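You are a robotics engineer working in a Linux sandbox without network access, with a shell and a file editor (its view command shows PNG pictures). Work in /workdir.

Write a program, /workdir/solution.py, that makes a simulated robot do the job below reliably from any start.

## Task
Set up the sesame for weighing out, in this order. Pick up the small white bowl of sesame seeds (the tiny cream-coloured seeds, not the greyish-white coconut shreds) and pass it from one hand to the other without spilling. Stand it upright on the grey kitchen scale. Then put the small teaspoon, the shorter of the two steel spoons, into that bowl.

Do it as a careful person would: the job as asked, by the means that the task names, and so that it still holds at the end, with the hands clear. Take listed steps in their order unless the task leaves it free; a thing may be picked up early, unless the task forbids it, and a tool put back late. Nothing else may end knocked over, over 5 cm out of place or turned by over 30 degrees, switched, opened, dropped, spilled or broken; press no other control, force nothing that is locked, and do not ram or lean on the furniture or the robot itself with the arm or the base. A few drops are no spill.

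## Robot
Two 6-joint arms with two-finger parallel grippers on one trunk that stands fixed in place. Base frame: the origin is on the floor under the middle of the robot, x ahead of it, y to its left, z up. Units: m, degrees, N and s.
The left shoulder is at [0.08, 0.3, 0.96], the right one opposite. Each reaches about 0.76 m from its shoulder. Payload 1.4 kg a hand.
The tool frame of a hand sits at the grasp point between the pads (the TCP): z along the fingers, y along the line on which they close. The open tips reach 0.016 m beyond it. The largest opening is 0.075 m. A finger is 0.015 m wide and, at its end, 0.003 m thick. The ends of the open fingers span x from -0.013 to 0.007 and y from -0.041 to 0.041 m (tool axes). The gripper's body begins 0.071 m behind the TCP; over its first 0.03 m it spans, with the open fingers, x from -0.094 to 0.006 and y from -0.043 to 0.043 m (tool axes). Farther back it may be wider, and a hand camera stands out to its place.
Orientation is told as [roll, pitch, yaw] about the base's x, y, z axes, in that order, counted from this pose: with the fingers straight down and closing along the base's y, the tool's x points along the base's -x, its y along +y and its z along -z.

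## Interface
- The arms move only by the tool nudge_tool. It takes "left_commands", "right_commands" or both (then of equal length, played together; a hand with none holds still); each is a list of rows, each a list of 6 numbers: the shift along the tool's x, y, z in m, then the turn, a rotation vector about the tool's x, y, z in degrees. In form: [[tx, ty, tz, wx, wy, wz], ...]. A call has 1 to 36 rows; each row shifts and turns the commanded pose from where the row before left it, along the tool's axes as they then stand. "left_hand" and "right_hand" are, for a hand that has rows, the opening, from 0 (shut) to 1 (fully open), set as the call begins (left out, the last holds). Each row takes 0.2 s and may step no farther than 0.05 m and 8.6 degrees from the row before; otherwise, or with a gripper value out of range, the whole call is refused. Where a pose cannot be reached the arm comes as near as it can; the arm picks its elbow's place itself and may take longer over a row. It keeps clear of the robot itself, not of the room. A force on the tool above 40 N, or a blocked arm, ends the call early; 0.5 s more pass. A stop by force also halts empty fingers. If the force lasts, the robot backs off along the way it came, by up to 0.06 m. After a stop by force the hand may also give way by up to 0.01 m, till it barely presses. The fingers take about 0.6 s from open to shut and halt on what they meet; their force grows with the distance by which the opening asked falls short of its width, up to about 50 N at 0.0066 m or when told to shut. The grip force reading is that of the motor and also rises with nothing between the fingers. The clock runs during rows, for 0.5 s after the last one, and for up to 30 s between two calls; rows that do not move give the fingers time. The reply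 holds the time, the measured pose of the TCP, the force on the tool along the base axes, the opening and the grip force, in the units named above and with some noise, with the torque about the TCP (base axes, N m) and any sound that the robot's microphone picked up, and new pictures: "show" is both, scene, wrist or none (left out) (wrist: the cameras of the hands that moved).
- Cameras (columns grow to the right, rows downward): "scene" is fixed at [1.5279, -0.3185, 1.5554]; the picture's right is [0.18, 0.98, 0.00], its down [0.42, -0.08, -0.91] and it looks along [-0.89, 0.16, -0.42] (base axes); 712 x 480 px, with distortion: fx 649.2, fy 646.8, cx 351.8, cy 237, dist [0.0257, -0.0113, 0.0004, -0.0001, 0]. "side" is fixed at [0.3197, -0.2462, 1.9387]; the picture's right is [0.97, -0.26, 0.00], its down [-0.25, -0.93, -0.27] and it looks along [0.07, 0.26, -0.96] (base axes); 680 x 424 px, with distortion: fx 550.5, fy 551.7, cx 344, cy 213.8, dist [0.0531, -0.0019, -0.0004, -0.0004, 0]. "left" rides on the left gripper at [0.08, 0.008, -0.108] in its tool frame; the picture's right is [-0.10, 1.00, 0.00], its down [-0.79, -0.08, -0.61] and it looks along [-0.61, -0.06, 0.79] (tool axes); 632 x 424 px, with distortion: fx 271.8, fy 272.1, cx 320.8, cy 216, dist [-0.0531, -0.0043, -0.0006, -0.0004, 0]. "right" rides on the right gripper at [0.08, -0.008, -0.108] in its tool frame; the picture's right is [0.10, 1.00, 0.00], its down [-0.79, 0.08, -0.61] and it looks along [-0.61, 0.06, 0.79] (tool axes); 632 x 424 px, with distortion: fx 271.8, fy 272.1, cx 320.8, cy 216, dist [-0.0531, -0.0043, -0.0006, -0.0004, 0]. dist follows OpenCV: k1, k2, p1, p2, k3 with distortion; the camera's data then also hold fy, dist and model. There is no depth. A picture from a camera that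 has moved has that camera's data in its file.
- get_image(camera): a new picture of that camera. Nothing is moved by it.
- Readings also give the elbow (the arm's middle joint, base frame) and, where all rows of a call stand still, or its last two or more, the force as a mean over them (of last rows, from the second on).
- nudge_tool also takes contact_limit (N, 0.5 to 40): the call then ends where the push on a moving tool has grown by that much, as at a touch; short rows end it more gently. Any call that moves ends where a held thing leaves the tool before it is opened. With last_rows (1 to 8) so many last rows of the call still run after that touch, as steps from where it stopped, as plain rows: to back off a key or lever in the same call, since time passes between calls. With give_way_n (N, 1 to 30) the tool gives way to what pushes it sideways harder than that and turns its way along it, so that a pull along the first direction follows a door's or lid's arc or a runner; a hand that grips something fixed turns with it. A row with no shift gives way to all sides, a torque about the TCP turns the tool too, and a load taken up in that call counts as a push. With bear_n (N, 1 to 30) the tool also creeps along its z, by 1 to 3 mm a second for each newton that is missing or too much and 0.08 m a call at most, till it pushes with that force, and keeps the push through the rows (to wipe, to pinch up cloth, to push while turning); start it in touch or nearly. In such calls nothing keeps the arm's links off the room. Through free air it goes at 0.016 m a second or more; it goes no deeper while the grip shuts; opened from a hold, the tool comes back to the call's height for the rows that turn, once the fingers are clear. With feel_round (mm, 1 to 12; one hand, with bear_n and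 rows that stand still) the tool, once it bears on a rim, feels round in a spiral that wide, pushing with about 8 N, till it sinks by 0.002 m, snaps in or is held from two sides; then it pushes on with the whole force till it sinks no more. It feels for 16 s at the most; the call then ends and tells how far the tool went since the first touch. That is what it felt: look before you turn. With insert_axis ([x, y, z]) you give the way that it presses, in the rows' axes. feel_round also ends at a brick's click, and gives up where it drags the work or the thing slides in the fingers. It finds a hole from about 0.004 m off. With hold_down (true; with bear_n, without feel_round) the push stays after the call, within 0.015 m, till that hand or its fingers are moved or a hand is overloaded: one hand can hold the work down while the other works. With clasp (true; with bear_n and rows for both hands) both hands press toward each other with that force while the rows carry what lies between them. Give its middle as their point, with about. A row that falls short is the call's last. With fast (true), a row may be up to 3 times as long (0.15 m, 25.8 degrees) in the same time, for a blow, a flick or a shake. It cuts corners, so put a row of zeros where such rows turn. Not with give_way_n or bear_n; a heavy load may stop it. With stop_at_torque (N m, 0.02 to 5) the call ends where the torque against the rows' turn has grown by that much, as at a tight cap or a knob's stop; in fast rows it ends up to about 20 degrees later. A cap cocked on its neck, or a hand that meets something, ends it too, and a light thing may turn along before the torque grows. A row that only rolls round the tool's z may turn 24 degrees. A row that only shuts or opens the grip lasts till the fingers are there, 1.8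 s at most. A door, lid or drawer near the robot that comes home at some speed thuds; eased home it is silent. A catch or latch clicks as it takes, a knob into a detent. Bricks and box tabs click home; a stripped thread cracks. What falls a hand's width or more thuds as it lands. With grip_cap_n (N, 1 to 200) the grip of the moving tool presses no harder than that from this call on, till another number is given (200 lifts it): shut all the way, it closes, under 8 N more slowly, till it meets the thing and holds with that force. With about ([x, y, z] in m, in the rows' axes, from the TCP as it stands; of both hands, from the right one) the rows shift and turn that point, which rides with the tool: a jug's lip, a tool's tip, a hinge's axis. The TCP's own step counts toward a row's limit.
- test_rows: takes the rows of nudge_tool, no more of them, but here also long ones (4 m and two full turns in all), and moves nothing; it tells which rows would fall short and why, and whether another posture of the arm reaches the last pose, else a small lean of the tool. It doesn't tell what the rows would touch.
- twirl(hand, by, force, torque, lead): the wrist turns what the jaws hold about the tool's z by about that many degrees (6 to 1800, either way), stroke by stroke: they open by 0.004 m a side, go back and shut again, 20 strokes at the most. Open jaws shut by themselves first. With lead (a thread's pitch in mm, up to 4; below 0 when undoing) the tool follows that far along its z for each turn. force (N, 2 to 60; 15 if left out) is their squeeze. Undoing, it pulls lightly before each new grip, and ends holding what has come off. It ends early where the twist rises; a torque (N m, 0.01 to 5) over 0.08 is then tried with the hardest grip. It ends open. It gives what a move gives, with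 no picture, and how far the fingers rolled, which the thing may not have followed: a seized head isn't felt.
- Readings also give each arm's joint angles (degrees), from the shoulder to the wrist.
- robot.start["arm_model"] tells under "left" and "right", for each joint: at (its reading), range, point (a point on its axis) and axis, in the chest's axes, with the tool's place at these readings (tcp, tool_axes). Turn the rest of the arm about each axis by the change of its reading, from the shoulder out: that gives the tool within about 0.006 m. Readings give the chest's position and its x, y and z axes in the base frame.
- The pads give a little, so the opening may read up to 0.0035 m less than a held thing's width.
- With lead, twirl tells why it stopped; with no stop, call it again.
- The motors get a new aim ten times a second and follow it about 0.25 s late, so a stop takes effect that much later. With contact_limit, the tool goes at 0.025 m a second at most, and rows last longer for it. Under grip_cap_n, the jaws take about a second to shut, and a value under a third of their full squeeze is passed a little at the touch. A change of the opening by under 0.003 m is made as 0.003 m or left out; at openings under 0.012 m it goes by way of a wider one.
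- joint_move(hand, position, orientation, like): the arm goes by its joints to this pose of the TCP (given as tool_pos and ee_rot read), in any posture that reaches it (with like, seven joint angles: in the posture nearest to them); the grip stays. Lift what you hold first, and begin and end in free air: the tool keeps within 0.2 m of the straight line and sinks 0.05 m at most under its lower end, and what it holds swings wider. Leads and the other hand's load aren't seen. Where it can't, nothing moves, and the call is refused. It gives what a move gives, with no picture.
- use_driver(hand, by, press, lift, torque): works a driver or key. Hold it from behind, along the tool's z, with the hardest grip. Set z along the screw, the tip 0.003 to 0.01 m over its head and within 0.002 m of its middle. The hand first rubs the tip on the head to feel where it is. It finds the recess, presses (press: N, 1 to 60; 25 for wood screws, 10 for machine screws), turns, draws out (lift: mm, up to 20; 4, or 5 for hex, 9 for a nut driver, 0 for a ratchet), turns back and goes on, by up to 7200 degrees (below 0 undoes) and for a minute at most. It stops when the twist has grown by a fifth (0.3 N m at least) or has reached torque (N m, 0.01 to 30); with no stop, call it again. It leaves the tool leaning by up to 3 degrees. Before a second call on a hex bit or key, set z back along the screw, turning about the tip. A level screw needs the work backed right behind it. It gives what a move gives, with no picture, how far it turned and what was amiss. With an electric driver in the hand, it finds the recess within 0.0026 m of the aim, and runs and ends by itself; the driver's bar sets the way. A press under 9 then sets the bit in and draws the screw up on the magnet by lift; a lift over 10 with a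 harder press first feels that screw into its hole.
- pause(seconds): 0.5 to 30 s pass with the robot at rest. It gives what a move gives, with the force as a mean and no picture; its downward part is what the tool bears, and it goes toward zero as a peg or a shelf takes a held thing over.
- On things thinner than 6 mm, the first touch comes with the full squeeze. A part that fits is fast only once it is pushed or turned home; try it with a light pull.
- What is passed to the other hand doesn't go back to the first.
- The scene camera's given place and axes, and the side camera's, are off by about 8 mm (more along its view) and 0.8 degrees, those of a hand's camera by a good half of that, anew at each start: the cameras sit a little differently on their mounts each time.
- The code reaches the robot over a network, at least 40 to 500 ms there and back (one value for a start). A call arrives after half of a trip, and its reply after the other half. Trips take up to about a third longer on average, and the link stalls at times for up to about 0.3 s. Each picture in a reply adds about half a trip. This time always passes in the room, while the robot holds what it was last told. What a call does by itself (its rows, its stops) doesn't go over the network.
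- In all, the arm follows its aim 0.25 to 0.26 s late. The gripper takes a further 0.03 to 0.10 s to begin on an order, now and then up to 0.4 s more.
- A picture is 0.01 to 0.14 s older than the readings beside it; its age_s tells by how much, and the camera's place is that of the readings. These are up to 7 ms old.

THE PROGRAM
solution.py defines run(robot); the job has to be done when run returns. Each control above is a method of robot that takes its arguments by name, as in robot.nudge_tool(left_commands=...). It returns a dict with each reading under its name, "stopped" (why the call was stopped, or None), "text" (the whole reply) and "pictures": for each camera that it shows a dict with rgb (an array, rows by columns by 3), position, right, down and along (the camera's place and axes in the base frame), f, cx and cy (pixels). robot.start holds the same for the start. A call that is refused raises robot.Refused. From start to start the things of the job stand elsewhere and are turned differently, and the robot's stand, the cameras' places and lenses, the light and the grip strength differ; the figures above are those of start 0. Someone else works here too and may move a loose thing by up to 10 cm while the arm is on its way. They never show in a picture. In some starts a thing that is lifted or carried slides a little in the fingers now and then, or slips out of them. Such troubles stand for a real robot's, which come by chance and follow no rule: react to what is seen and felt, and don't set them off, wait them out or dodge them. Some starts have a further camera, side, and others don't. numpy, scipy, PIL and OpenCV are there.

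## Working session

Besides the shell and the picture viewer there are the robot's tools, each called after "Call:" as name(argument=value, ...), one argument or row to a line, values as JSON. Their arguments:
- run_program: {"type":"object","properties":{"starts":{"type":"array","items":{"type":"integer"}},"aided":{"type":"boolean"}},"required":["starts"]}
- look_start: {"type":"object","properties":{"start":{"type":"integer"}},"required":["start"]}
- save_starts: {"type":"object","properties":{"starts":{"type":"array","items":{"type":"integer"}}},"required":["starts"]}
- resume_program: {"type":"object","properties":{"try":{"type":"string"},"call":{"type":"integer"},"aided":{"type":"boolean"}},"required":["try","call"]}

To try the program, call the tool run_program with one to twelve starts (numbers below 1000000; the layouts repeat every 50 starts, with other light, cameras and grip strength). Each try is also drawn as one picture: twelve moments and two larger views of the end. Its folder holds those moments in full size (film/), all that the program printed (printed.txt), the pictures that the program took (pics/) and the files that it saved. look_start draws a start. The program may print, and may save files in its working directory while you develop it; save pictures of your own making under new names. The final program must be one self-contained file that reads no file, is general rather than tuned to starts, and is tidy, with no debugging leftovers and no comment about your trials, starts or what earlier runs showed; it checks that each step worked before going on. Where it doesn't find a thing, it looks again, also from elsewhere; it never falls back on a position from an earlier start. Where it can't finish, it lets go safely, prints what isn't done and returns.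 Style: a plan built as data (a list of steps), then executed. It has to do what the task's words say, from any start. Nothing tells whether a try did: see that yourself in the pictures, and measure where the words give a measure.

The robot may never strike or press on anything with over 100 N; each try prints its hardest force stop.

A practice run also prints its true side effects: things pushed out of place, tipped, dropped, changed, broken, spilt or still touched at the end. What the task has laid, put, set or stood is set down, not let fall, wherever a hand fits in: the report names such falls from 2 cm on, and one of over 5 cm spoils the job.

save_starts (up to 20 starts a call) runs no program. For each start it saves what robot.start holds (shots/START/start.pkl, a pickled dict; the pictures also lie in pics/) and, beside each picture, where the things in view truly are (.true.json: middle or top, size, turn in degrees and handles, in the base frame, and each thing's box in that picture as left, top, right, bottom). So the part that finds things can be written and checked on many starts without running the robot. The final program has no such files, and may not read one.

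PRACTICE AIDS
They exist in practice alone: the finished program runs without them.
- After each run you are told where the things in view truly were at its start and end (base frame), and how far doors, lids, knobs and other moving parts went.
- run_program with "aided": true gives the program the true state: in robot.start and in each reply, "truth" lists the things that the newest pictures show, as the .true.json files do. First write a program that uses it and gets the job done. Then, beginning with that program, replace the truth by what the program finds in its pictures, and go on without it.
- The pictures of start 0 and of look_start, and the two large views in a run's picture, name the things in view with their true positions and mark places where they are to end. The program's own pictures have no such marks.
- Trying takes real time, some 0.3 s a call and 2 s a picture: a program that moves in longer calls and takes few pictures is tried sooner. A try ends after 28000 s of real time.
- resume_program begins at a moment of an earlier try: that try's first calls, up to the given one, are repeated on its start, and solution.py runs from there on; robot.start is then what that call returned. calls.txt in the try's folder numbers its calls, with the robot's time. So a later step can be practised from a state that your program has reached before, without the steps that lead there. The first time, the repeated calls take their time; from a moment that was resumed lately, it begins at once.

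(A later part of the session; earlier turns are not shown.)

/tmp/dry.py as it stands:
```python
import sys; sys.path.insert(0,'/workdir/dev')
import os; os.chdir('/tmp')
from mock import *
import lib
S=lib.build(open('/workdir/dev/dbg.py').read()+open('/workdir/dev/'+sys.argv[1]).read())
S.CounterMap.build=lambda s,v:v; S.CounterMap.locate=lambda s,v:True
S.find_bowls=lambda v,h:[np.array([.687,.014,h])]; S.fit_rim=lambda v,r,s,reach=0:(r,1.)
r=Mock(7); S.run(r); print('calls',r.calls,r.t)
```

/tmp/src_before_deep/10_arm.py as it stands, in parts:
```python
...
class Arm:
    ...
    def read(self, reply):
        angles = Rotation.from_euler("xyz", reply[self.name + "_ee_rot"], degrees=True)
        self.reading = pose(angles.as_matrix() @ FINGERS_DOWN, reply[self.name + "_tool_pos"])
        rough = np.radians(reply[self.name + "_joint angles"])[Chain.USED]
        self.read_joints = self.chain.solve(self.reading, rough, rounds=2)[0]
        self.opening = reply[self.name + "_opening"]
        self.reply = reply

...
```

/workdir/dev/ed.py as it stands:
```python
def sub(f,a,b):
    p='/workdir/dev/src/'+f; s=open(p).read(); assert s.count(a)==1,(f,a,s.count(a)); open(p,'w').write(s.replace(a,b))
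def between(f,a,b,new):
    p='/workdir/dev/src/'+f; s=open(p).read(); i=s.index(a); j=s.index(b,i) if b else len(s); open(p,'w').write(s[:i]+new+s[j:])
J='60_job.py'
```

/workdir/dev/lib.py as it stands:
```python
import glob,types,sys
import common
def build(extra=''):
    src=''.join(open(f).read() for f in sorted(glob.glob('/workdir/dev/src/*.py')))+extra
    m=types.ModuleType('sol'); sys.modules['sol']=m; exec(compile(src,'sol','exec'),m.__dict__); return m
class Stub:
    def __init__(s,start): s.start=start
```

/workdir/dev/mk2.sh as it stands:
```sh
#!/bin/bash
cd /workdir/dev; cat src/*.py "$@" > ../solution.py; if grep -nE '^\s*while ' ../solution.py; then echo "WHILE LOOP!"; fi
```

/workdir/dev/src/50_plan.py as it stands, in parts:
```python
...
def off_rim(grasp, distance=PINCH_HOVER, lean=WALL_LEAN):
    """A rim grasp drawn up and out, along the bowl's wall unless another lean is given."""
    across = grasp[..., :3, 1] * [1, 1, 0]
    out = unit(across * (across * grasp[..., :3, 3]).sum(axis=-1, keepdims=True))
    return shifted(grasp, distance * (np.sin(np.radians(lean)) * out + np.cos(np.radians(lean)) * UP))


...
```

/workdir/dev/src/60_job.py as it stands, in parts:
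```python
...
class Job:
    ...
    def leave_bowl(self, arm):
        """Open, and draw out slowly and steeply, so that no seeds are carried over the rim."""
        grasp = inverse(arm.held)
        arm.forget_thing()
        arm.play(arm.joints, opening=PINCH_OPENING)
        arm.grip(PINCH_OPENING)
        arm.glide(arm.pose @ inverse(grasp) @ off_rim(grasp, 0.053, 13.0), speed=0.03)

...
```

```bash
cd /workdir && cat dev/src/20_view.py dev/src/30_map.py dev/src/40_find.py dev/src/45_find2.py
```

```text
# ---------------------------------------------------------------- pictures

# A finger's outline: its outer edge as (z, thickness), its inner face's far edge as (z, x).
FINGER_FRONT = 0.008
FINGER_OUTER = np.array([[11, 2.2], [5, 3.3], [-1, 4.3], [-9, 5.7], [-17, 8.0], [-25, 11.3], [-33, 14.6],
                         [-41, 18.2], [-47, 20.7]]) / 1000
FINGER_INNER = np.array([[11, -8.6], [7, -12.0], [3, -15.4], [-1, -18.3], [-6, -21.0], [-11, -26.0],
                         [-17, -30.0], [-23, -33.1]]) / 1000


def finger_edges(opening):
    """Polylines in the tool's frame along the edges of both fingers."""
    edges = []
    for sign in (-1, 1):
        face = sign * opening / 2
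        edges.append(np.array([[FINGER_FRONT, face + sign * thick, z] for z, thick in FINGER_OUTER]))
        edges.append(np.array([[x, face, z] for z, x in FINGER_INNER]))
        edges.append(np.array([[0.006, face + sign * y, 0.0157] for y in (0.0008, 0.0012)]))
    return edges


class View:
    """A picture from a hand's camera, with the camera's pose."""

    def __init__(self, picture, arm):
        self.rgb, self.arm = np.asarray(picture["rgb"]), arm
        self.read_joints, self.opening = arm.read_joints, arm.opening
        self.focal = np.array([picture["f"], picture.get("fy", picture["f"])])
        self.centre = np.array([picture["cx"], picture["cy"]])
        self.distortion = np.array(picture.get("dist", np.zeros(5)), float)
        self.size = np.array(self.rgb.shape[1::-1])
        if arm.eye is None:
            stated = from_axes([picture["right"], picture["down"], picture["along"]], picture["position"])
            arm.eye = inverse(arm.reading) @ stated
        self.pose = arm.pose @ arm.eye
        self.free = self.free_of_hand()
        self.shine = np.log(blur(self.rgb[..., 2], 0.8) + 15)  # steel is brighter and bluer than the stone

    def project(self, points, camera=None):
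        """Pixels of these points; points out of the camera's field land far outside the picture."""
        local = placed(inverse(self.pose if camera is None else camera), points)
        x, y = np.moveaxis(local[..., :2] / np.maximum(local[..., 2:], 1e-4), -1, 0)
        k1, k2, p1, p2, k3 = self.distortion
        r2 = np.minimum(x * x + y * y, 3.0)
        radial = 1 + r2 * (k1 + r2 * (k2 + r2 * k3))
        u = x * radial + 2 * p1 * np.clip(x * y, -2, 2) + p2 * (r2 + 2 * np.minimum(x * x, 3))
        v = y * radial + 2 * p2 * np.clip(x * y, -2, 2) + p1 * (r2 + 2 * np.minimum(y * y, 3))
        return np.clip(np.stack([u, v], axis=-1) * self.focal + self.centre, -3000, 3000)

    def free_of_hand(self):
        """Mask of the pixels that the hand itself does not cover."""
        covered = np.zeros(self.rgb.shape[:2], np.uint8)
        edges, half = finger_edges(self.opening), self.opening / 2
        parts = [np.column_stack(combos([0.008, -0.09], [-0.062, 0.062], [-0.062, -0.11]))]
        for sign, finger in ((-1, edges[:3]), (1, edges[3:])):
            root = combos([0.008, -0.07], [sign * half, sign * (half + 0.023)], [-0.05, -0.07])
            parts.append(np.vstack(finger + [np.column_stack(root)]))
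        for part in parts:
            outline = cv2.convexHull(self.project(part, self.arm.eye).astype(np.int32))
            cv2.fillConvexPoly(covered, outline, 1)
        covered[[0, -1], :] = covered[:, [0, -1]] = 0
        free = cv2.dilate(covered, np.ones((9, 9), np.uint8)) == 0
        free[[0, -1], :] = free[:, [0, -1]] = False
        return free

    def hide(self, middles, radii):
        """Leave out the pixels that these balls cover."""
        free = self.free.astype(np.uint8)
        depths = placed(inverse(self.pose), middles)[:, 2]
        for pixel, radius, depth in zip(self.project(middles).astype(int).tolist(), radii, depths):
            if depth > radius:
                cv2.circle(free, pixel, int(self.focal[0] * radius / depth), 0, -1)
        self.free = free > 0

    def shows(self, pixels):
        column, row = np.moveaxis(np.clip(np.rint(pixels), 0, self.size - 1).astype(int), -1, 0)
        return self.free[row, column]

    def detail(self, points, camera=None):
        """The length on a level surface that one pixel covers at these points, at its worst."""
        local = placed(inverse(self.pose if camera is None else camera), points)
        drop = (self.pose if camera is None else camera)[..., None, 2, 3] - points[..., 2]
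        return length(local) * np.abs(local[..., 2]) / np.maximum(drop, 1e-3) / self.focal[0]

    def flatten(self, points):
        """The picture's colours at a grid of points, and where these are in view."""
        pixels = self.project(points).astype(np.float32)
        colours = cv2.remap(blur(self.rgb, 0.5), pixels[..., 0], pixels[..., 1], cv2.INTER_LINEAR)
        return colours, self.shows(pixels)


def find_fingers(arm, views):
    """Correct the camera's place on the hand, so that the open fingers' outline fits the pictures."""
    tensor = 0.0
    for view in views:
        shade = blur(np.log(view.rgb + 15.0), 1.0)
        shade = np.dstack([shade.mean(axis=2), 2 * (shade[..., 0] - shade[..., 2])])
        across, down = cv2.Sobel(shade, -1, 1, 0), cv2.Sobel(shade, -1, 0, 1)
        parts = np.stack([(across * across).sum(2), (across * down).sum(2), (down * down).sum(2)])
        tensor = tensor + parts / (parts[0] + parts[2] + 0.02) ** 0.75
    edges = finger_edges(MAX_OPENING)
    points = np.vstack(edges)
    ahead = points + 0.1 * np.vstack([np.gradient(edge, axis=0) for edge in edges])
    dx, dy = unit(views[0].project(ahead, arm.eye) - views[0].project(points, arm.eye)).T
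    best = np.zeros(3)
    for reach, count in ((0.013, 27), (0.0012, 9)):
        shifts = best + np.column_stack(combos(*[np.linspace(-reach, reach, count)] * 3))
        pixels = views[0].project(points + shifts[:, None], arm.eye)
        xx, xy, yy = (sample(part, pixels) for part in tensor)
        best = shifts[(xx * dy * dy - 2 * xy * dx * dy + yy * dx * dx).mean(axis=1).argmax()]
    arm.eye = shifted(arm.eye, -best)
    for view in views:
        view.free = view.free_of_hand()


# ---------------------------------------------------------------- the counter's pattern as a map

class CounterMap:
    """The stone pattern seen from above; it calibrates the arms and locates later pictures."""
    CELL = 0.0015
    CORNER = np.array([0.25, -0.66])
    SHAPE = (480, 880)

    def __init__(self):
        self.pattern = self.known = None

    @classmethod
    def points(cls, cells, height=COUNTER):
        flat = cls.CORNER + cls.CELL * np.asarray(cells)
        return np.concatenate([flat, np.full(flat.shape[:-1] + (1,), height)], axis=-1)

    @classmethod
    def grid(cls, height=COUNTER):
        return cls.points(np.moveaxis(np.indices(cls.SHAPE), 0, -1), height)

    def pattern_of(self, view):
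        """The view's stone pattern at even contrast, and how much each cell of it is worth."""
        grid = self.grid()
        colours, seen = view.flatten(grid)
        detail = view.detail(grid)
        seen &= detail < 0.0045
        if not seen.any():
            return np.zeros(self.SHAPE, np.float32), np.zeros(self.SHAPE)
        grey = colours.mean(axis=2)
        seen &= blur(grey, 1.0) < 2.2 * np.percentile(grey[seen], 25) + 35
        seen = cv2.erode(seen.astype(np.float32), np.ones((5, 5), np.uint8))

        def mean(image, sigma):
            return blur(image * seen, sigma) / (blur(seen, sigma) + 1e-3)

        redness = colours[..., 0] - 0.5 * colours[..., 2]
        pattern = mean(redness, 0.8) - mean(redness, 5.0)
        return seen * pattern / np.sqrt(mean(pattern ** 2, 10.0) + 1), seen / (detail + 0.001) ** 3

    @staticmethod
    def match(pattern, worth, other, other_worth, search, step):
        """Cells of one pattern, and where the patches round them lie in the other."""
        half = 11
        side = 2 * half + 1
        filled = cv2.blur((worth > 0).astype(np.float32), (side, side)) > 0.8
        filled &= cv2.blur((other_worth > 0).astype(np.float32), (side + search, side + search)) > 0.4
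        margin = half + search
        other = np.pad(other, margin)
        pairs = []
        for row, column in step * np.argwhere(filled[::step, ::step]):
            patch = pattern[max(row - half, 0):row + half + 1, max(column - half, 0):column + half + 1]
            if patch.shape != (side, side):
                continue
            window = other[row:row + 2 * margin + 1, column:column + 2 * margin + 1]
            scores = cv2.matchTemplate(window, patch, cv2.TM_CCORR) / (np.linalg.norm(patch) * side + 1e-6)
            _, best, _, (b, a) = cv2.minMaxLoc(scores)
            if best > 0.4 and 0 < a < 2 * search and 0 < b < 2 * search:
                lines = (scores[a - 1:a + 2, b], scores[a, b - 1:b + 2])
                da, db = ((low - high) / (2 * (low - 2 * top + high) - 1e-9) for low, top, high in lines)
                pairs.append((row, column, row + a + da - search, column + b + db - search))
        pairs = np.array(pairs).reshape(-1, 4)
        if len(pairs) >= 12:
            _, agree = cv2.findHomography(pairs[:, :2], pairs[:, 2:], cv2.RANSAC, 1.5)
            if agree is not None and agree.sum() >= max(12, 0.2 * len(pairs)):
                return pairs[agree.ravel() > 0]
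        return pairs[:0]

    def rays(self, view, cells):
        return unit(placed(inverse(view.pose), self.points(cells)))

    def build(self, views):
        """Fit the arms' joint offsets and the views' poses so that the views' patterns agree."""
        arms = list(dict.fromkeys(view.arm for view in views))
        eyes = [arm.eye for arm in arms]
        spread = np.concatenate([np.tile([0.04] * 6 + [0.001] * 3 + [0.008] * 3, len(arms)),
                                 np.tile([0.0008] * 3 + [0.0025] * 3, len(views))])
        split = 12 * len(arms)
        state = np.zeros(len(spread))
        state[:split].reshape(-1, 12)[:, :6] = [arm.offsets / 0.04 for arm in arms]

        def apply(state):
            values = state * spread
            for arm, eye, own in zip(arms, eyes, values[:split].reshape(-1, 12)):
                arm.offsets, arm.eye = own[:6], pose(turn(own[9:]), own[6:9]) @ eye
            for arm in arms:
                mine = [index for index, view in enumerate(views) if view.arm is arm]
                cameras = arm.chain.forward(np.array([views[i].read_joints for i in mine]) + arm.offsets) @ arm.eye
                for index, camera in zip(mine, cameras):
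                    views[index].pose = nudged(camera, values[split + 6 * index:][:6])

        def errors(state, links):
            apply(state)
            out = [0.5 * state[:split], 0.5 * state[split:]]
            for one, rays, other, other_rays in links:
                rays = rays @ one.pose[:3, :3].T
                points = one.pose[:3, 3] + rays * (COUNTER - one.pose[2, 3]) / rays[:, 2:]
                out.append(one.focal[0] * (unit(placed(inverse(other.pose), points)) - other_rays).ravel())
            return np.concatenate(out)

        apply(state)
        for search in (50, 25, 5):
            patterns = {view: self.pattern_of(view) for view in views}
            links = []
            for one, other in combinations(views, 2):
                pairs = self.match(*patterns[one], *patterns[other], search, 12)
                pairs = pairs[::1 + len(pairs) // 60]
                if len(pairs):
                    links.append((one, self.rays(one, pairs[:, :2]), other, self.rays(other, pairs[:, 2:])))
            if not links:
                raise Trouble("the counter's pattern cannot be made out")
            state = least_squares(errors, state, args=(links,), loss="soft_l1", max_nfev=25).x
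            apply(state)
        linked = [view for view in views if any(view is end for link in links for end in link[::2])]
        patterns, worths = np.array([self.pattern_of(view) for view in linked]).swapaxes(0, 1)
        self.known = worths.sum(axis=0)
        self.pattern = ((patterns * worths).sum(axis=0) / (self.known + 1e-9)).astype(np.float32)
        return linked

    def locate(self, view):
        """Refine a view's pose against the map. True if enough of the pattern was found."""
        guess = view.pose
        spread = np.array([0.004] * 3 + [0.015] * 3)
        state = np.zeros(6)

        def errors(state, rays, points):
            seen = unit(placed(inverse(nudged(guess, state * spread)), points))
            return np.concatenate([state, view.focal[0] * (seen - rays).ravel()])

        for search in (20, 4):
            pairs = self.match(*self.pattern_of(view), self.pattern, self.known, search, 7)
            if len(pairs) < 25:
                view.pose = guess
                return False
            given = (self.rays(view, pairs[:, :2]), self.points(pairs[:, 2:]))
            state = least_squares(errors, state, args=given, loss="soft_l1", max_nfev=25).x
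            view.pose = nudged(guess, state * spread)
        return True


# ---------------------------------------------------------------- finding the bowl

PLAY_STANDING = np.eye(6)[:3] * [[0.008], [0.008], [0.001]]


def rim_points(rim, count=90, radius=BOWL_RADIUS):
    return placed(rim, radius * heading(np.linspace(0, 2 * np.pi, count, endpoint=False)))


def bowl_edges(rim, view):
    """A bowl's outline and near rim in a view: their points in its own frame, and outward normals in the picture."""
    lean = np.radians(np.linspace(RIM_LEAN, 46, 40))[:, None]
    out = heading(np.linspace(0, 2 * np.pi, 90, endpoint=False))[:, None]
    facets = np.cos(lean) * out - np.sin(lean) * UP
    wall = BOWL_RADIUS * out + WALL_CURVE * (facets - facets[:, :1])
    in_sight = ((((inverse(rim) @ view.pose)[:3, 3] - wall) * facets).sum(axis=-1) > 0).sum(axis=1)
    loops = np.stack([wall[np.arange(len(wall)), np.minimum(in_sight, len(lean) - 1)], wall[:, 1]])
    pixels = view.project(placed(rim, loops))
    normals = unit(np.roll(pixels, -1, axis=1) - np.roll(pixels, 1, axis=1) + 1e-9)[..., ::-1] * [1, -1]
    normals *= np.sign(((pixels - pixels.mean(axis=(0, 1))) * normals).sum())
    used = np.stack([np.full(len(wall), True), (in_sight > 4) & (length(pixels[0] - pixels[1]) > 1.5)])
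    return loops[used], normals[used]


def edge_field(image, sigma, faint):
    """The image's gradient along rows and columns, levelled so that every clear edge counts alike."""
    smooth = blur(np.log(image + 25.0), sigma)
    field = np.stack([cv2.Sobel(smooth, -1, 0, 1), cv2.Sobel(smooth, -1, 1, 0)]) / 8
    return field / (np.hypot(*field) + faint)


def find_bowls(views, height):
    """Middles of the white rims that lie level at this height, the clearest first."""
    grid = CounterMap.grid(height)
    cells = np.indices((91, 91)) - 45.0
    distance = np.hypot(*cells) + 1e-6
    ring = np.exp(-0.5 * (distance - BOWL_RADIUS / CounterMap.CELL) ** 2)
    ring /= ring.sum()
    total, worth = np.zeros((2,) + CounterMap.SHAPE)
    for view in views:
        colours, seen = view.flatten(grid)
        weight = seen / np.maximum(view.detail(grid) / 0.002, 1) ** 3
        grey = colours.mean(axis=2)
        bright = np.clip(blur(grey, 1.5) / 120, 0, 1)
        for part, direction in zip(edge_field(grey, 0.8, 0.015), cells / distance):
            total -= cv2.filter2D(part * bright * weight, -1, direction * ring)
        worth += cv2.filter2D(weight, -1, ring)
    score = total / (worth + 0.15)
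    bowls = []
    for _ in range(10):
        cell = np.unravel_index(score.argmax(), score.shape)
        if score[cell] < 0.25:
            break
        bowls.append(grid[cell])
        score[length(grid - grid[cell]) < 1.8 * BOWL_RADIUS] = 0
    return bowls


def creaminess(views, middle):
    """The share of a bowl's filling that is as bright and as cream-coloured as sesame."""
    x, y = combos(*[np.linspace(-0.032, 0.032, 25)] * 2)
    disc = np.column_stack([x, y, 0 * x])[np.hypot(x, y) < 0.032] + middle
    shares, weights = [0.0], [1e-3]
    for view in views:
        sight = unit(middle - view.pose[:3, 3])
        pixels = view.project(disc + 0.008 * (sight - UP) * [1, 1, 0])
        wall = view.project(rim_points(pose(np.eye(3), middle), radius=BOWL_RADIUS - 0.004))
        if view.shows(pixels).mean() < 0.7 or view.shows(wall).mean() < 0.5 or sight[2] > -0.4:
            continue
        filling, china = (np.stack([sample(view.rgb[..., c].astype(float), at[view.shows(at)]) for c in range(3)], -1)
                          for at in (pixels, wall))
        white = np.median(china[china.sum(axis=1) >= np.median(china.sum(axis=1))], axis=0)
        red, green, blue = (filling / white).T
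        cream = (green > 0.93) & (blue < 0.97 * green) & (blue > 0.6 * red) & (red < 1.25 * green)
        unclipped = np.where(filling[:, 1] < 250, 1.0, np.where(filling[:, 2] < 245, 0.3, 0.02))
        shares.append(np.average(cream, weights=unclipped))
        weights.append(unclipped.mean() * (0.002 / view.detail(middle[None])[0]) ** 2)
    return np.average(shares, weights=weights)


def fit_rim(view, rim, play):
    """Fit the rim's pose to a view by sums of the changes in play. Also gives the share of edges that match."""
    shade = blur(view.rgb.mean(axis=2) / 150, 0.7)

    def moved(state):
        return nudged(rim, state @ play)

    def errors(state, points, pixels, normals):
        return ((view.project(placed(moved(state), points)) - pixels) * normals).sum(axis=1)

    def costs(state, finds, width):
        misses = errors(state, *finds)
        return np.concatenate([state, np.sign(misses) * np.sqrt(np.log1p((misses / width) ** 2))])

    def refine(state):
        for window in (0.011, 0.004, 0.002, 0.0015):
            points, normals = bowl_edges(moved(state), view)
            span = max(2.0, window * view.focal[0] / length(rim[:3, 3] - view.pose[:3, 3]))
            steps = np.arange(-span, span, 0.25)
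            scan = view.project(placed(moved(state), points))[:, None] + steps[:, None] * normals[:, None]
            drop = sample(shade, scan - 0.7 * normals[:, None]) - sample(shade, scan + 0.7 * normals[:, None])
            best = (np.sqrt(np.maximum(drop, 0)) * (1 - 0.5 * (steps / span) ** 2)).argmax(axis=1)
            shown = view.shows(scan).all(axis=1)
            which = np.flatnonzero(shown & (drop[np.arange(len(best)), best] > 0.04))
            finds = (points[which], scan[which, best[which]], normals[which])
            state = least_squares(costs, state, args=(finds, max(0.8, span / 4)), max_nfev=15).x
        misses, count = errors(state, *finds), max(shown.sum(), 40)
        return np.exp(-misses ** 2).sum() / count - 0.004 * state @ state, state, (np.abs(misses) < 1.2).sum() / count

    starts = np.vstack([np.zeros(len(play)), 1.2 * np.random.default_rng(0).normal(size=(30, len(play)))])
    _, state, share = max(map(refine, starts), key=lambda fit: fit[0])
    return moved(state), share


def play_in_hand(tool, rim):
    """How a pinched bowl may be off: by the hand's own error, by turns about the pinch, by a slide down its wall."""
    lever = rim[:3, 3] - tool[:3, 3]
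    out = -np.sign(tool[:3, 1] @ lever) * tool[:3, 1]
    along = unit(np.cross(UP, out))
    spins = np.array([0.06 * out, 0.02 * along, 0.06 * UP, -0.004 / WALL_CURVE * along])
    shifts = np.cross(spins, lever) + np.outer([0, 0, 0, 0.004], np.cross(along, out))
    return np.vstack([0.003 * np.eye(6)[:3], np.hstack([shifts, spins])])


# ---------------------------------------------------------------- finding the scale and the teaspoon

# The least match that counts as a thing: anywhere, and where it is known to have been.
SCALE_FOUND, SCALE_STILL = 0.5, 0.3
SPOON_FOUND, SPOON_STILL = 0.7, 0.5
SPOON_IN_BOWL = 0.5


def peaks(score, count, apart):
    """Cells of the highest local maxima."""
    cells = np.argwhere(score >= cv2.dilate(score, np.ones((apart, apart), np.uint8)))
    return cells[np.argsort(-score[tuple(cells.T)])[:count]]


def find_scale(views, least=SCALE_FOUND):
    """The pose of the middle of the scale's top, a bright rounded rectangle; None if it isn't seen."""
    grid = CounterMap.grid(COUNTER + SCALE_HEIGHT)[::2, ::2]
    fields, worth = np.zeros((2,) + grid.shape[:2], np.float32), np.zeros(grid.shape[:2], np.float32)
    for view in views:
        colours, seen = view.flatten(grid)
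        weight = cv2.erode(seen.astype(np.float32), np.ones((5, 5))) / np.maximum(view.detail(grid) / 0.002, 1) ** 3
        fields += edge_field(colours[..., 2], 1.0, 0.05) * weight
        worth += weight
    fields /= worth + 0.02
    seen = worth / (worth + 0.02)
    x, y = (np.indices((101, 101)) - 50.0) * 2 * CounterMap.CELL
    best, found = least, None
    for yaw in np.radians(np.arange(0, 180, 3)):
        across = np.abs(x * np.cos(yaw) + y * np.sin(yaw)) - SCALE_SIZE[0] / 2 + SCALE_CORNER
        along = np.abs(y * np.cos(yaw) - x * np.sin(yaw)) - SCALE_SIZE[1] / 2 + SCALE_CORNER
        outside = np.hypot(np.maximum(across, 0), np.maximum(along, 0)) - SCALE_CORNER
        outline = np.exp(-0.5 * (outside / 0.002) ** 2)
        outline /= outline.sum()
        normals = unit(np.stack(np.gradient(outside), axis=-1) + 1e-12) * outline[..., None]
        score = -sum(cv2.filter2D(field, -1, normal, borderType=cv2.BORDER_CONSTANT)
                     for field, normal in zip(fields, np.moveaxis(normals, -1, 0)))
        score /= 0.4 + 0.6 * cv2.filter2D(seen, -1, outline, borderType=cv2.BORDER_CONSTANT)
        if score.max() > best:
            best, found = score.max(), level(grid[np.unravel_index(score.argmax(), score.shape)], yaw)
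    return found


def spoon_scores(view, spoons):
    """How well the teaspoon's outline, at each of these poses, parts bright steel from dark stone."""
    along, half, height = SPOON_SHAPE.T
    middle = np.column_stack([along, 0 * along, height])
    inner, outer = (np.outer(offset, [0, 1, 0]) for offset in (0.65 * half * (half > 0.01), half + 0.004))
    ends = middle[[0, 0, -1]]
    beyond = ends + np.outer([-0.011, -0.022, 0.017], [1, 0, 0])
    model = np.vstack([middle + inner, ends, middle - inner, ends, middle + outer, beyond, middle - outer, beyond])
    pixels = view.project(placed(spoons, model)).reshape(len(spoons), 4, -1, 2)
    steel, stone = np.split(sample(view.shine, pixels), 2, axis=1)
    contrast = np.tanh((steel.min(axis=1) - stone.max(axis=1)) / 0.4) * view.shows(pixels).all(axis=1)
    handle, head, tips = (part.mean(axis=1) for part in np.split(contrast, [-6, -3], axis=1))
    trust = 1 / (1 + (view.detail(spoons[:, :3, 3]) / 0.0064) ** 3)
    return trust * (0.4 * handle + 0.35 * head + 0.25 * tips)


def refit_spoon(view, spoon):
    """The spoon's pose refined round a guess, and its score."""
    for size in (0.01, 0.003):
        steps = np.linspace(-1, 1, 11)
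        along, across, yaw = combos(size * steps, size * steps, 20 * size * steps)
        changes = np.column_stack([along, across, 0 * yaw, yaw])
        scores = spoon_scores(view, spoon @ level(changes[:, :3], yaw))
        change = np.average(changes, axis=0, weights=np.exp((scores - scores.max()) / 0.02))
        spoon = spoon @ level(change[:3], change[3])
    return spoon, scores.max()


def spoon_guesses(view):
    """Likely poses of the teaspoon: a bright blob for its head, and the best turn of the handle round that."""
    grid = CounterMap.grid(COUNTER + SPOON_SHAPE[-2, 2])
    pixels = view.project(grid)
    seen = view.shows(pixels) * np.minimum((0.0055 / view.detail(grid)) ** 3, 1)
    shine = sample(view.shine, pixels) * seen
    near, round_about = (blur(shine, sigma) / (blur(seen, sigma) + 1e-3) for sigma in (5, 12))
    heads = grid[tuple(peaks(seen * (near - round_about), 80, 9).T)] * [1, 1, 0] + COUNTER * UP
    index, yaw = combos(np.arange(len(heads)), np.radians(np.arange(0, 360, 3)))
    spoons = level(heads[index] - SPOON_SHAPE[-2, 0] * heading(yaw), yaw)
    scores = spoon_scores(view, spoons).reshape(len(heads), -1)
    guesses = spoons.reshape(scores.shape + (4, 4))[np.arange(len(heads)), scores.argmax(axis=1)]
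    return guesses[best_of(scores.max(axis=1), 6)]


def find_spoon(views, least=SPOON_FOUND):
    """The teaspoon's pose on the counter, its x toward the head; None if it isn't seen."""
    fits = [refit_spoon(view, guess) for view in views for guess in spoon_guesses(view)]
    spoon, score = max(fits, key=lambda fit: fit[1])
    return spoon if score > least else None


def spoon_in_bowl(view, rim):
    """How clearly a spoon runs from within the filling, where it is dark, out over the rim."""
    along = np.arange(-0.06, 0.04, 0.005)
    half, height = resampled(SPOON_SHAPE[:, 1:], SPOON_SHAPE[:, 0], along).T
    middle = np.column_stack([along, 0 * along, height])
    sides = np.column_stack([0 * half, half + 0.003, 0 * half])
    azimuth, swing, pitch, inward = combos(np.radians(np.arange(0, 360, 1.5)), np.radians(np.arange(-24, 25, 3)),
                                           np.radians([12, 18, 24, 30]), [0.012, 0.024])
    crossings = level(BOWL_RADIUS * heading(azimuth), azimuth + np.pi + swing)
    spoons = rim @ crossings @ pose(turn(np.outer(pitch, [0, 1, 0])), np.zeros(3))
    spoons = spoons @ pose(np.eye(3), np.outer(inward, [1, 0, 0]) - 0.005 * UP)
    pixels = view.project(placed(spoons, np.vstack([middle, middle + sides, middle - sides])))
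    colours = np.stack([sample(np.log(blur(view.rgb[..., c], 0.6) + 25), pixels) for c in range(3)], axis=-1)
    inside, left, right = np.split(colours, 3, axis=1)
    darker = np.maximum(np.minimum(left, right) - inside, 0)[..., 0]
    ridge = np.sqrt(np.maximum(((inside - left) * (inside - right)).mean(axis=-1), 0))
    shown, past_rim = view.shows(pixels[:, :len(middle)]), along + inward[:, None]
    neck = np.average(np.tanh(darker / 0.15) * shown, axis=1, weights=np.abs(past_rim - 0.023) < 0.019)
    handle = np.average(np.tanh(ridge / 0.15) * shown, axis=1, weights=past_rim < -0.004)
    return np.sqrt(neck * handle).max()
```

```bash
cd /workdir/dev && python - <<'EOF'
from ed import *
sub(J,'off_rim(grasp, 0.053, 13.0)','off_rim(grasp, 0.053, 15.0)')
EOF
export OMP_NUM_THREADS=1; (timeout 400 python dry.py 0 2 9 22 30 31 32 33 > /tmp/d1.txt 2>&1 &) ; timeout 400 python dry.py 34 35 36 37 38 39 13 25 > /tmp/d2.txt 2>&1; sleep 8; cut -c1-330 /tmp/d1.txt /tmp/d2.txt; cat dbg.py
```

```text
0 100 179 9 Done |  ['l[ 21  48  52  54  76 -98]', 'r[23 33 69 53 72 31]', 'l[ 16  24  93  36  79 -19]']
2 114 212 10 Done |  ['r[ 20  56  41  47  73 -67]', 'l[25 29 84 40 79 50]', 'r[16 28 76 53 69 24]', 'r[ 26  49  55  40  67 -47]']
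9 126 223 11 Could not put the teaspoon into the bowl: the bowl is out of this hand's reach. | Done |  ['l[ 38  55  40  56  91 -69]', 'r[16 28 76 53 69 24]', 'l[ 19  39  68  45  78 -21]', 'r[ 40  39  67  50 109  36]']
22 101 184 9 Done |  ['l[ 27  58  43  29  75 -48]', 'r[21 38 61 51 62  6]', 'l[ 21  42  62  55  79 -59]']
30 100 180 9 Done |  ['l[20 48 54 50 95 81]', 'r[23 33 69 53 73 31]', 'l[ 19   9 111  41  67 -47]']
31 102 187 9 Done |  ['l[ 18  55  42  49  77 -69]', 'r[30 40 58 55 76 37]', 'l[ 16  22  92  47  82 -23]']
32 100 175 9 Done |  ['l[ 25  58  44  31  71 -52]', 'r[14 34 68 52 59 -1]', 'r[ 38  45  62  35  75 -19]']
33 100 174 9 Done |  ['r[ 25  51  47  55  80 -90]', 'l[23 33 69 53 73 31]', 'l[ 26  32  79  42  76 -25]']
34 100 172 10 Done |  ['l[ 23  56  42  40  77 -56]', 'r[30 35 69 39 75 27]', 'l[ 7 41 63 63 99 83]']
35 99 183 9 Done |  ['l[ 26  58  43  31  71 -52]', 'r[21 38 61 51 62  6]', 'l[ 19  35  74  50  68 -44]']
36 101 185 10 Done |  ['l[ 20  57  41  44  69 -66]', 'r[36 44 54 44 79 32]', 'l[ 25  16  99  58  82 -51]']
37 100 175 9 Done |  ['l[ 27  55  40  58  81 -88]', 'r[30 40 58 55 76 37]', 'l[24 23 90 58 95 29]']
38 101 178 9 Done |  ['l[ 31  51  47  53  85 -80]', 'r[16 28 76 53 69 24]', 'l[ 26  35  74  56  64 -59]']
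39 101 185 9 Done |  ['l[ 26  58  44  31  71 -52]', 'r[21 38 62 51 62  6]', 'l[ 22  43  61  53  87 -38]']
13 99 176 9 Done |  ['l[ 17  56  39  53 109  78]', 'r[30 40 58 55 76 37]', 'l[ 12  12 107  35  74 -29]']
25 100 176 9 Done |  ['l[ 20  57  41  44  69 -66]', 'r[36 44 54 44 79 32]', 'l[36 36 73 41 96 10]']


import traceback,faulthandler,sys,pickle,time
faulthandler.dump_traceback_later(2400,exit=True,file=sys.__stderr__)
np.set_printoptions(precision=4,suppress=True,linewidth=200)
TIMELINE=False; LOG=[]; NOTES=[]; CALLS=[0]
def say(*a): NOTES.append(f'[{CALLS[0]}] '+' '.join(str(x) for x in a))
class Spy:
    def __init__(s,robot): s.robot=robot; s.start=robot.start; s.Refused=robot.Refused; s.truth={}; s.t=0; s.note(s.start,'start',{})
    def note(s,r,name,a):
        LOG.append(dict(tag=name,r=r,args=a)); CALLS[0]=len(LOG)-1; s.t=r.get('time_s',s.t)
        s.fresh={t['name']:t for t in r.get('truth',[]) or []} if r.get('pictures') else {}
        s.truth.update(s.fresh)
        if r.get('stopped'): print('STOPPED',CALLS[0],r['stopped']); say('STOPPED',r['stopped'])
        if 'sound' in r.get('text','') or 'heard' in r.get('text',''): say('TEXT',[l for l in r['text'].splitlines() if 'sound' in l or 'heard' in l])
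        return r
    def nudge_tool(s,**a):
        if TIMELINE and JOB and JOB[0].mapped and not JOB[0].standing and (JOB[0].bowl_hand or a.get('left_hand')==0 or a.get('right_hand')==0):
            r=s.note(s.robot.nudge_tool(**a,show='wrist'),'nudge',a); say('   truth',things(s)[:60]); return r
        return s.note(s.robot.nudge_tool(**a),'nudge',a)
    def get_image(s,**a): return s.note(s.robot.get_image(**a),'image',a)
    def pause(s,**a): return s.note(s.robot.pause(**a),'pause',a)
def state(a): return f'{a.name[0]} p={a.pose[:3,3]} q={np.round(np.degrees(a.joints)).astype(int)} F={a.reply[a.name+"_contact_force"]} o={a.opening}'
def things(spy):
    return ' '.join(f"{k.split()[-1]}={t['centre']},y{t.get('yaw')},t{t.get('tilt')},z{t.get('foot_top_z')}" for k,t in spy.fresh.items() if k in('sesame bowl','teaspoon','kitchen scale'))
def wrap(cls,name,after):
    f=getattr(cls,name)
    def g(s,*a,**k):
        try: r=f(s,*a,**k)
        except Trouble as t: say(name,'TROUBLE',t); raise
        after(s,r,*a,**k); return r
    setattr(cls,name,g)
def err(a,goal): d=difference(goal,a.pose); return f'err={np.round(d[:3]*1e3,1)} {np.round(np.degrees(d[3:]),1)}'
wrap(Arm,'settle',lambda s,r,goal,*a:say('settle',state(s),err(s,goal)))
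wrap(Arm,'glide',lambda s,r,*g,**k:say('glide',state(s),err(s,g[-1])))
wrap(Arm,'grip',lambda s,r,o,*a:say('grip',o,state(s)))
wrap(Job,'travel',lambda s,r,a,*x:say('travel',state(a)))
wrap(Job,'look',lambda s,v,a:say('look',a.name,LAST.get('locate'),'drift',np.round(a.drift[:3]*1e3,1),np.round(np.degrees(a.drift[3:]),1),things(a.robot)))
wrap(Job,'see_bowl',lambda s,r,v:say('see_bowl',r,LAST.get('share'),s.places['bowl'][:3,3],'tilt',np.round(np.degrees(s.places['bowl'][:2,2]),1)))
wrap(Job,'note',lambda s,r,n,f:say('note',n,None if f is None else (f[:3,3],round(np.degrees(yaw_of(f))))))
wrap(Job,'pick_spoon',lambda s,r:say('spoon grasp z',inverse(s.spoon_hand.held)[:3,2]))
LAST={}
wrap(CounterMap,'locate',lambda s,r,v:LAST.update(locate=r))
_fr=fit_rim
def fit_rim(*a):
    r=_fr(*a); LAST['share']=round(float(r[1]),2); return r
wrap(Job,'see_spoon',lambda s,r,v:say('see_spoon',round(float(refit_spoon(v,r)[1]),2)))
_sib=spoon_in_bowl
def spoon_in_bowl(v,r):
    x=_sib(v,r); say('spoon_in_bowl',round(float(x),2)); return x
def staged(step):
    act=step.act
    def g(job):
        JOB[:]=[job]; say('=====',step.words,'t',job.arms[0].robot.t); t=time.time()
        try: act(job)
        except Exception as e: say('RAISED',repr(e),traceback.format_exc().splitlines()[-6:-1] if not isinstance(e,Trouble) else ''); raise
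        say('      took',round(time.time()-t,1))
    step.act=g
JOB=[]
for step in PLAN: staged(step)
plain_run=run
def run(robot):
    try: plain_run(Spy(robot))
    finally:
        open('notes.txt','w').write('\n'.join(NOTES)+'\n'); pickle.dump(LOG,open('log.pkl','wb'))
        if JOB: pickle.dump({a.name:(a.offsets,a.eye) for a in JOB[0].arms}|{'map':(JOB[0].map.pattern,JOB[0].map.known)},open('cal.pkl','wb'))
```

```bash
cd /workdir && dev/mk2.sh dbg.py && python -c "import ast;ast.parse(open('solution.py').read())"
```

```text
(no output)
```

Call:
run_program(
  starts=[75,13,80,81,82,83,84,85,86,87,88,89],
  aided=true,
)

```text
start 75: the program ran to its end; ended at 352 s after 144 calls; force stops 0; side effects: teaspoon was dropped, not set down; teaspoon was let fall 7 cm into its place; picture: runs/025_start75/film.png
truly, at the start (base frame, m): sesame bowl middle [0.687, 0.064, 0.925], turned -90.0 degrees; kitchen scale middle [0.43, -0.143, 0.909], turned 89.0 degrees; teaspoon middle [0.458, 0.018, 0.907], turned 156.0 degrees; kitchen scale tare button middle [0.517, -0.089, 0.919], slid to -0.0 (shut 0.0, open 0.002); walnut piece middle [0.654, 0.186, 0.93], turned -79.0 degrees; right island unit drawer middle [0.602, -0.5, 0.779], slid to 0.0 (shut 0.0, open 0.475); walnut piece middle [0.674, 0.204, 0.929], turned -87.0 degrees; walnut half middle [0.664, 0.169, 0.93], turned -99.0 degrees; walnut piece middle [0.682, 0.219, 0.932], turned -64.0 degrees; walnut half middle [0.677, 0.183, 0.933], turned -91.0 degrees; walnut piece middle [0.672, 0.149, 0.927], turned -66.0 degrees; walnut piece middle [0.692, 0.216, 0.925], turned -88.0 degrees; walnut piece middle [0.693, 0.206, 0.927], turned -65.0 degrees; hob minus key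 middle [0.684, -0.45, 0.906], slid to -0.0 (shut 0.0, open 0.002); walnut bowl middle [0.694, 0.179, 0.925], turned -90.0 degrees; walnut half middle [0.687, 0.16, 0.932], turned -99.0 degrees
truly, at the end (base frame, m): sesame bowl middle [0.43, -0.144, 0.943], turned -125.0 degrees; kitchen scale middle [0.43, -0.143, 0.909], turned 89.0 degrees; teaspoon middle [0.503, -0.045, 0.907], turned 160.0 degrees; hob power key middle [0.684, -0.41, 0.906], slid to -0.0 (shut 0.0, open 0.002); hob minus key middle [0.684, -0.45, 0.906], slid to -0.0 (shut 0.0, open 0.002); kitchen scale tare button middle [0.517, -0.089, 0.919], slid to -0.0 (shut 0.0, open 0.002); walnut piece middle [0.654, 0.186, 0.93], turned -79.0 degrees; hob plus key middle [0.684, -0.49, 0.906], slid to -0.0 (shut 0.0, open 0.002); walnut piece middle [0.674, 0.204, 0.929], turned -87.0 degrees; walnut piece middle [0.682, 0.219, 0.932], turned -64.0 degrees; walnut half middle [0.664, 0.169, 0.93], turned -99.0 degrees; walnut half middle [0.677, 0.183, 0.933], turned -91.0 degrees; walnut piece middle [0.692, 0.216, 0.925], turned -88.0 degrees; walnut piece middle [0.693, 0.206, 0.927], turned -65.0 degrees; hob one zone key middle [0.684, -0.55, 0.906], slid to -0.0 (shut 0.0, open 0.002); walnut piece middle [0.712, 0.215, 0.928], turned -44.0 degrees
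truly, parts that move: kitchen scale tare button slides from 0 (shut) to 2 (open) mm: -0 at the start, -0 to -0 on the way, -0 at the end; right island unit drawer slides from 0 (shut) to 475 (open) mm: 0 at the start, 0 to 0 on the way, 0 at the end; hob minus key slides from 0 (shut) to 2 (open) mm: -0 at the start, -0 to -0 on the way, -0 at the end; hob plus key slides from 0 (shut) to 2 (open) mm: -0 at the start, -0 to -0 on the way, -0 at the end; hob one zone key slides from 0 (shut) to 2 (open) mm: -0 at the start, -0 to -0 on the way, -0 at the end; hob power key slides from 0 (shut) to 2 (open) mm: -0 at the start, -0 to -0 on the way, -0 at the end
STOPPED 93 stopped in row 9 (left hand): the held thing left the tool; the commanded pose is now the measured one
Could not put the teaspoon into the bowl: the left arm was stopped: stopped in row 9 (left hand): the held thing left the tool; the commanded pose is now the measured one.
Could not pick up the teaspoon: the teaspoon is out of reach.
Could not pick up the teaspoon: the teaspoon is out of reach.
Could not pick up the teaspoon: the teaspoon is out of reach.
Could not pick up the teaspoon: the teaspoon is out of reach.
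Could not pick up the teaspoon: the teaspoon is out of reach.
Could not pick up the teaspoon: the teaspoon is out of reach.
Could not pick up the teaspoon: the teaspoon is out of reach.
Could not pick up the teaspoon: the teaspoon is out of reach.
Could not pick up the teaspoon: the teaspoon is out of reach.
Could not pick up the teaspoon: the teaspoon is out of reach.
Not done: pick up the teaspoon; put the teaspoon into the bowl; check the result and clear the hands.

start 13: the program ran to its end; ended at 318 s after 111 calls; force stops 0; side effects: none; picture: runs/025_start13/film.png
truly, at the start (base frame, m): sesame bowl middle [0.687, 0.114, 0.925], turned -90.0 degrees; kitchen scale middle [0.492, -0.141, 0.909], turned 50.0 degrees; teaspoon middle [0.421, 0.208, 0.907], turned 135.0 degrees; kitchen scale tare button middle [0.593, -0.155, 0.919], slid to -0.0 (shut 0.0, open 0.002); right island unit drawer middle [0.602, -0.45, 0.779], slid to 0.0 (shut 0.0, open 0.475); walnut piece middle [0.654, 0.236, 0.93], turned -79.0 degrees; walnut piece middle [0.66, 0.237, 0.926], turned -87.0 degrees; walnut half middle [0.664, 0.219, 0.93], turned -99.0 degrees; walnut half middle [0.67, 0.236, 0.922], turned 44.0 degrees; walnut piece middle [0.674, 0.254, 0.929], turned -87.0 degrees; walnut half middle [0.677, 0.233, 0.933], turned -91.0 degrees; walnut half middle [0.681, 0.233, 0.911], turned -97.0 degrees; walnut piece middle [0.682, 0.269, 0.932], turned -64.0 degrees; walnut piece middle [0.682, 0.245, 0.918], turned 143.0 degrees; walnut piece middle [0.672, 0.199, 0.927], turned -66.0 degrees; hob power key middle [0.684, -0.36, 0.906], slid to -0.0 (shut 0.0, open 0.002)
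truly, at the end (base frame, m): sesame bowl middle [0.49, -0.14, 0.943], turned -111.0 degrees; kitchen scale middle [0.492, -0.141, 0.909], turned 50.0 degrees; teaspoon middle [0.525, -0.153, 0.966], turned 159.0 degrees; walnut piece middle [0.654, 0.236, 0.93], turned -79.0 degrees; walnut piece middle [0.66, 0.237, 0.926], turned -87.0 degrees; walnut piece middle [0.674, 0.254, 0.929], turned -87.0 degrees; walnut piece middle [0.682, 0.269, 0.932], turned -64.0 degrees; walnut half middle [0.664, 0.219, 0.93], turned -99.0 degrees; walnut half middle [0.677, 0.233, 0.933], turned -91.0 degrees; walnut half middle [0.67, 0.236, 0.922], turned 44.0 degrees; walnut piece middle [0.692, 0.266, 0.925], turned -88.0 degrees; walnut piece middle [0.693, 0.256, 0.927], turned -65.0 degrees; walnut piece middle [0.682, 0.245, 0.918], turned 143.0 degrees; walnut piece middle [0.672, 0.199, 0.927], turned -66.0 degrees; walnut half middle [0.681, 0.233, 0.911], turned -97.0 degrees; walnut half middle [0.687, 0.21, 0.932], turned -99.0 degrees
truly, parts that move: kitchen scale tare button slides from 0 (shut) to 2 (open) mm: -0 at the start, -0 to -0 on the way, -0 at the end; right island unit drawer slides from 0 (shut) to 475 (open) mm: 0 at the start, 0 to 0 on the way, 0 at the end; hob power key slides from 0 (shut) to 2 (open) mm: -0 at the start, -0 to -0 on the way, -0 at the end; hob minus key slides from 0 (shut) to 2 (open) mm: -0 at the start, -0 to -0 on the way, -0 at the end; hob plus key slides from 0 (shut) to 2 (open) mm: -0 at the start, -0 to -0 on the way, -0 at the end; hob one zone key slides from 0 (shut) to 2 (open) mm: -0 at the start, -0 to -0 on the way, -0 at the end; hob two zone key slides from 0 (shut) to 2 (open) mm: -0 at the start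, -0 to -0 on the way, -0 at the end; hob three zone key slides from 0 (shut) to 2 (open) mm: -0 at the start, -0 to -0 on the way, -0 at the end
Done: the sesame bowl stands on the scale with the teaspoon in it.

start 80: the program ran to its end; ended at 269 s after 104 calls; force stops 0; side effects: none; picture: runs/025_start80/film.png
truly, at the start (base frame, m): sesame bowl middle [0.637, 0.064, 0.925], turned -90.0 degrees; kitchen scale middle [0.463, -0.2, 0.909], turned -137.0 degrees; teaspoon middle [0.379, 0.172, 0.907], turned 110.0 degrees; kitchen scale tare button middle [0.364, -0.175, 0.919], slid to -0.0 (shut 0.0, open 0.002); walnut piece middle [0.604, 0.186, 0.93], turned -79.0 degrees; walnut piece middle [0.624, 0.204, 0.929], turned -87.0 degrees; walnut half middle [0.614, 0.169, 0.93], turned -99.0 degrees; walnut piece middle [0.632, 0.219, 0.932], turned -64.0 degrees; walnut half middle [0.627, 0.183, 0.933], turned -91.0 degrees; walnut piece middle [0.643, 0.206, 0.927], turned -65.0 degrees; walnut piece middle [0.622, 0.149, 0.927], turned -66.0 degrees; walnut half middle [0.637, 0.16, 0.932], turned -99.0 degrees; walnut bowl middle [0.644, 0.179, 0.925], turned -90.0 degrees; walnut piece middle [0.649, 0.182, 0.929], turned -97.0 degrees; walnut piece middle [0.658, 0.205, 0.927], turned -91.0 degrees; walnut piece middle [0.662, 0.215, 0.928], turned -44.0 degrees
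truly, at the end (base frame, m): sesame bowl middle [0.459, -0.201, 0.943], turned -141.0 degrees; kitchen scale middle [0.463, -0.2, 0.909], turned -137.0 degrees; teaspoon middle [0.45, -0.232, 0.965], turned 72.0 degrees; kitchen scale tare button middle [0.364, -0.175, 0.919], slid to -0.0 (shut 0.0, open 0.002); hob power key middle [0.634, -0.41, 0.906], slid to -0.0 (shut 0.0, open 0.002); walnut piece middle [0.604, 0.185, 0.93], turned -78.0 degrees; walnut piece middle [0.632, 0.219, 0.932], turned -63.0 degrees; walnut piece middle [0.624, 0.204, 0.929], turned -86.0 degrees; hob minus key middle [0.634, -0.45, 0.906], slid to -0.0 (shut 0.0, open 0.002); hob plus key middle [0.634, -0.49, 0.906], slid to -0.0 (shut 0.0, open 0.002); walnut half middle [0.627, 0.183, 0.933], turned -89.0 degrees; walnut half middle [0.615, 0.169, 0.93], turned -98.0 degrees; walnut piece middle [0.643, 0.206, 0.927], turned -65.0 degrees; walnut piece middle [0.662, 0.215, 0.927], turned -41.0 degrees; walnut piece middle [0.658, 0.205, 0.927], turned -90.0 degrees; walnut piece middle [0.649, 0.182, 0.929], turned -96.0 degrees
truly, parts that move: kitchen scale tare button slides from 0 (shut) to 2 (open) mm: -0 at the start, -0 to -0 on the way, -0 at the end; hob power key slides from 0 (shut) to 2 (open) mm: -0 at the start, -0 to -0 on the way, -0 at the end; hob minus key slides from 0 (shut) to 2 (open) mm: -0 at the start, -0 to -0 on the way, -0 at the end; hob plus key slides from 0 (shut) to 2 (open) mm: -0 at the start, -0 to -0 on the way, -0 at the end; hob one zone key slides from 0 (shut) to 2 (open) mm: -0 at the start, -0 to -0 on the way, -0 at the end
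Done: the sesame bowl stands on the scale with the teaspoon in it.

start 81: the program ran to its end; ended at 451 s after 184 calls; force stops 0; side effects: none; picture: runs/025_start81/film.png
truly, at the start (base frame, m): sesame bowl middle [0.687, 0.114, 0.925], turned -90.0 degrees; kitchen scale middle [0.457, -0.08, 0.909], turned 168.0 degrees; teaspoon middle [0.464, 0.171, 0.907], turned -40.0 degrees; kitchen scale tare button middle [0.421, 0.015, 0.919], slid to -0.0 (shut 0.0, open 0.002); right island unit drawer middle [0.602, -0.45, 0.779], slid to 0.0 (shut 0.0, open 0.475); walnut piece middle [0.654, 0.236, 0.93], turned -79.0 degrees; walnut half middle [0.664, 0.219, 0.93], turned -99.0 degrees; walnut piece middle [0.674, 0.254, 0.929], turned -87.0 degrees; walnut half middle [0.677, 0.233, 0.933], turned -91.0 degrees; walnut piece middle [0.682, 0.269, 0.932], turned -64.0 degrees; walnut piece middle [0.672, 0.199, 0.927], turned -66.0 degrees; hob power key middle [0.684, -0.36, 0.906], slid to -0.0 (shut 0.0, open 0.002); hob minus key middle [0.684, -0.4, 0.906], slid to -0.0 (shut 0.0, open 0.002); walnut piece middle [0.693, 0.256, 0.927], turned -65.0 degrees; walnut piece middle [0.682, 0.194, 0.926], turned -89.0 degrees; walnut half middle [0.687, 0.21, 0.932], turned -99.0 degrees
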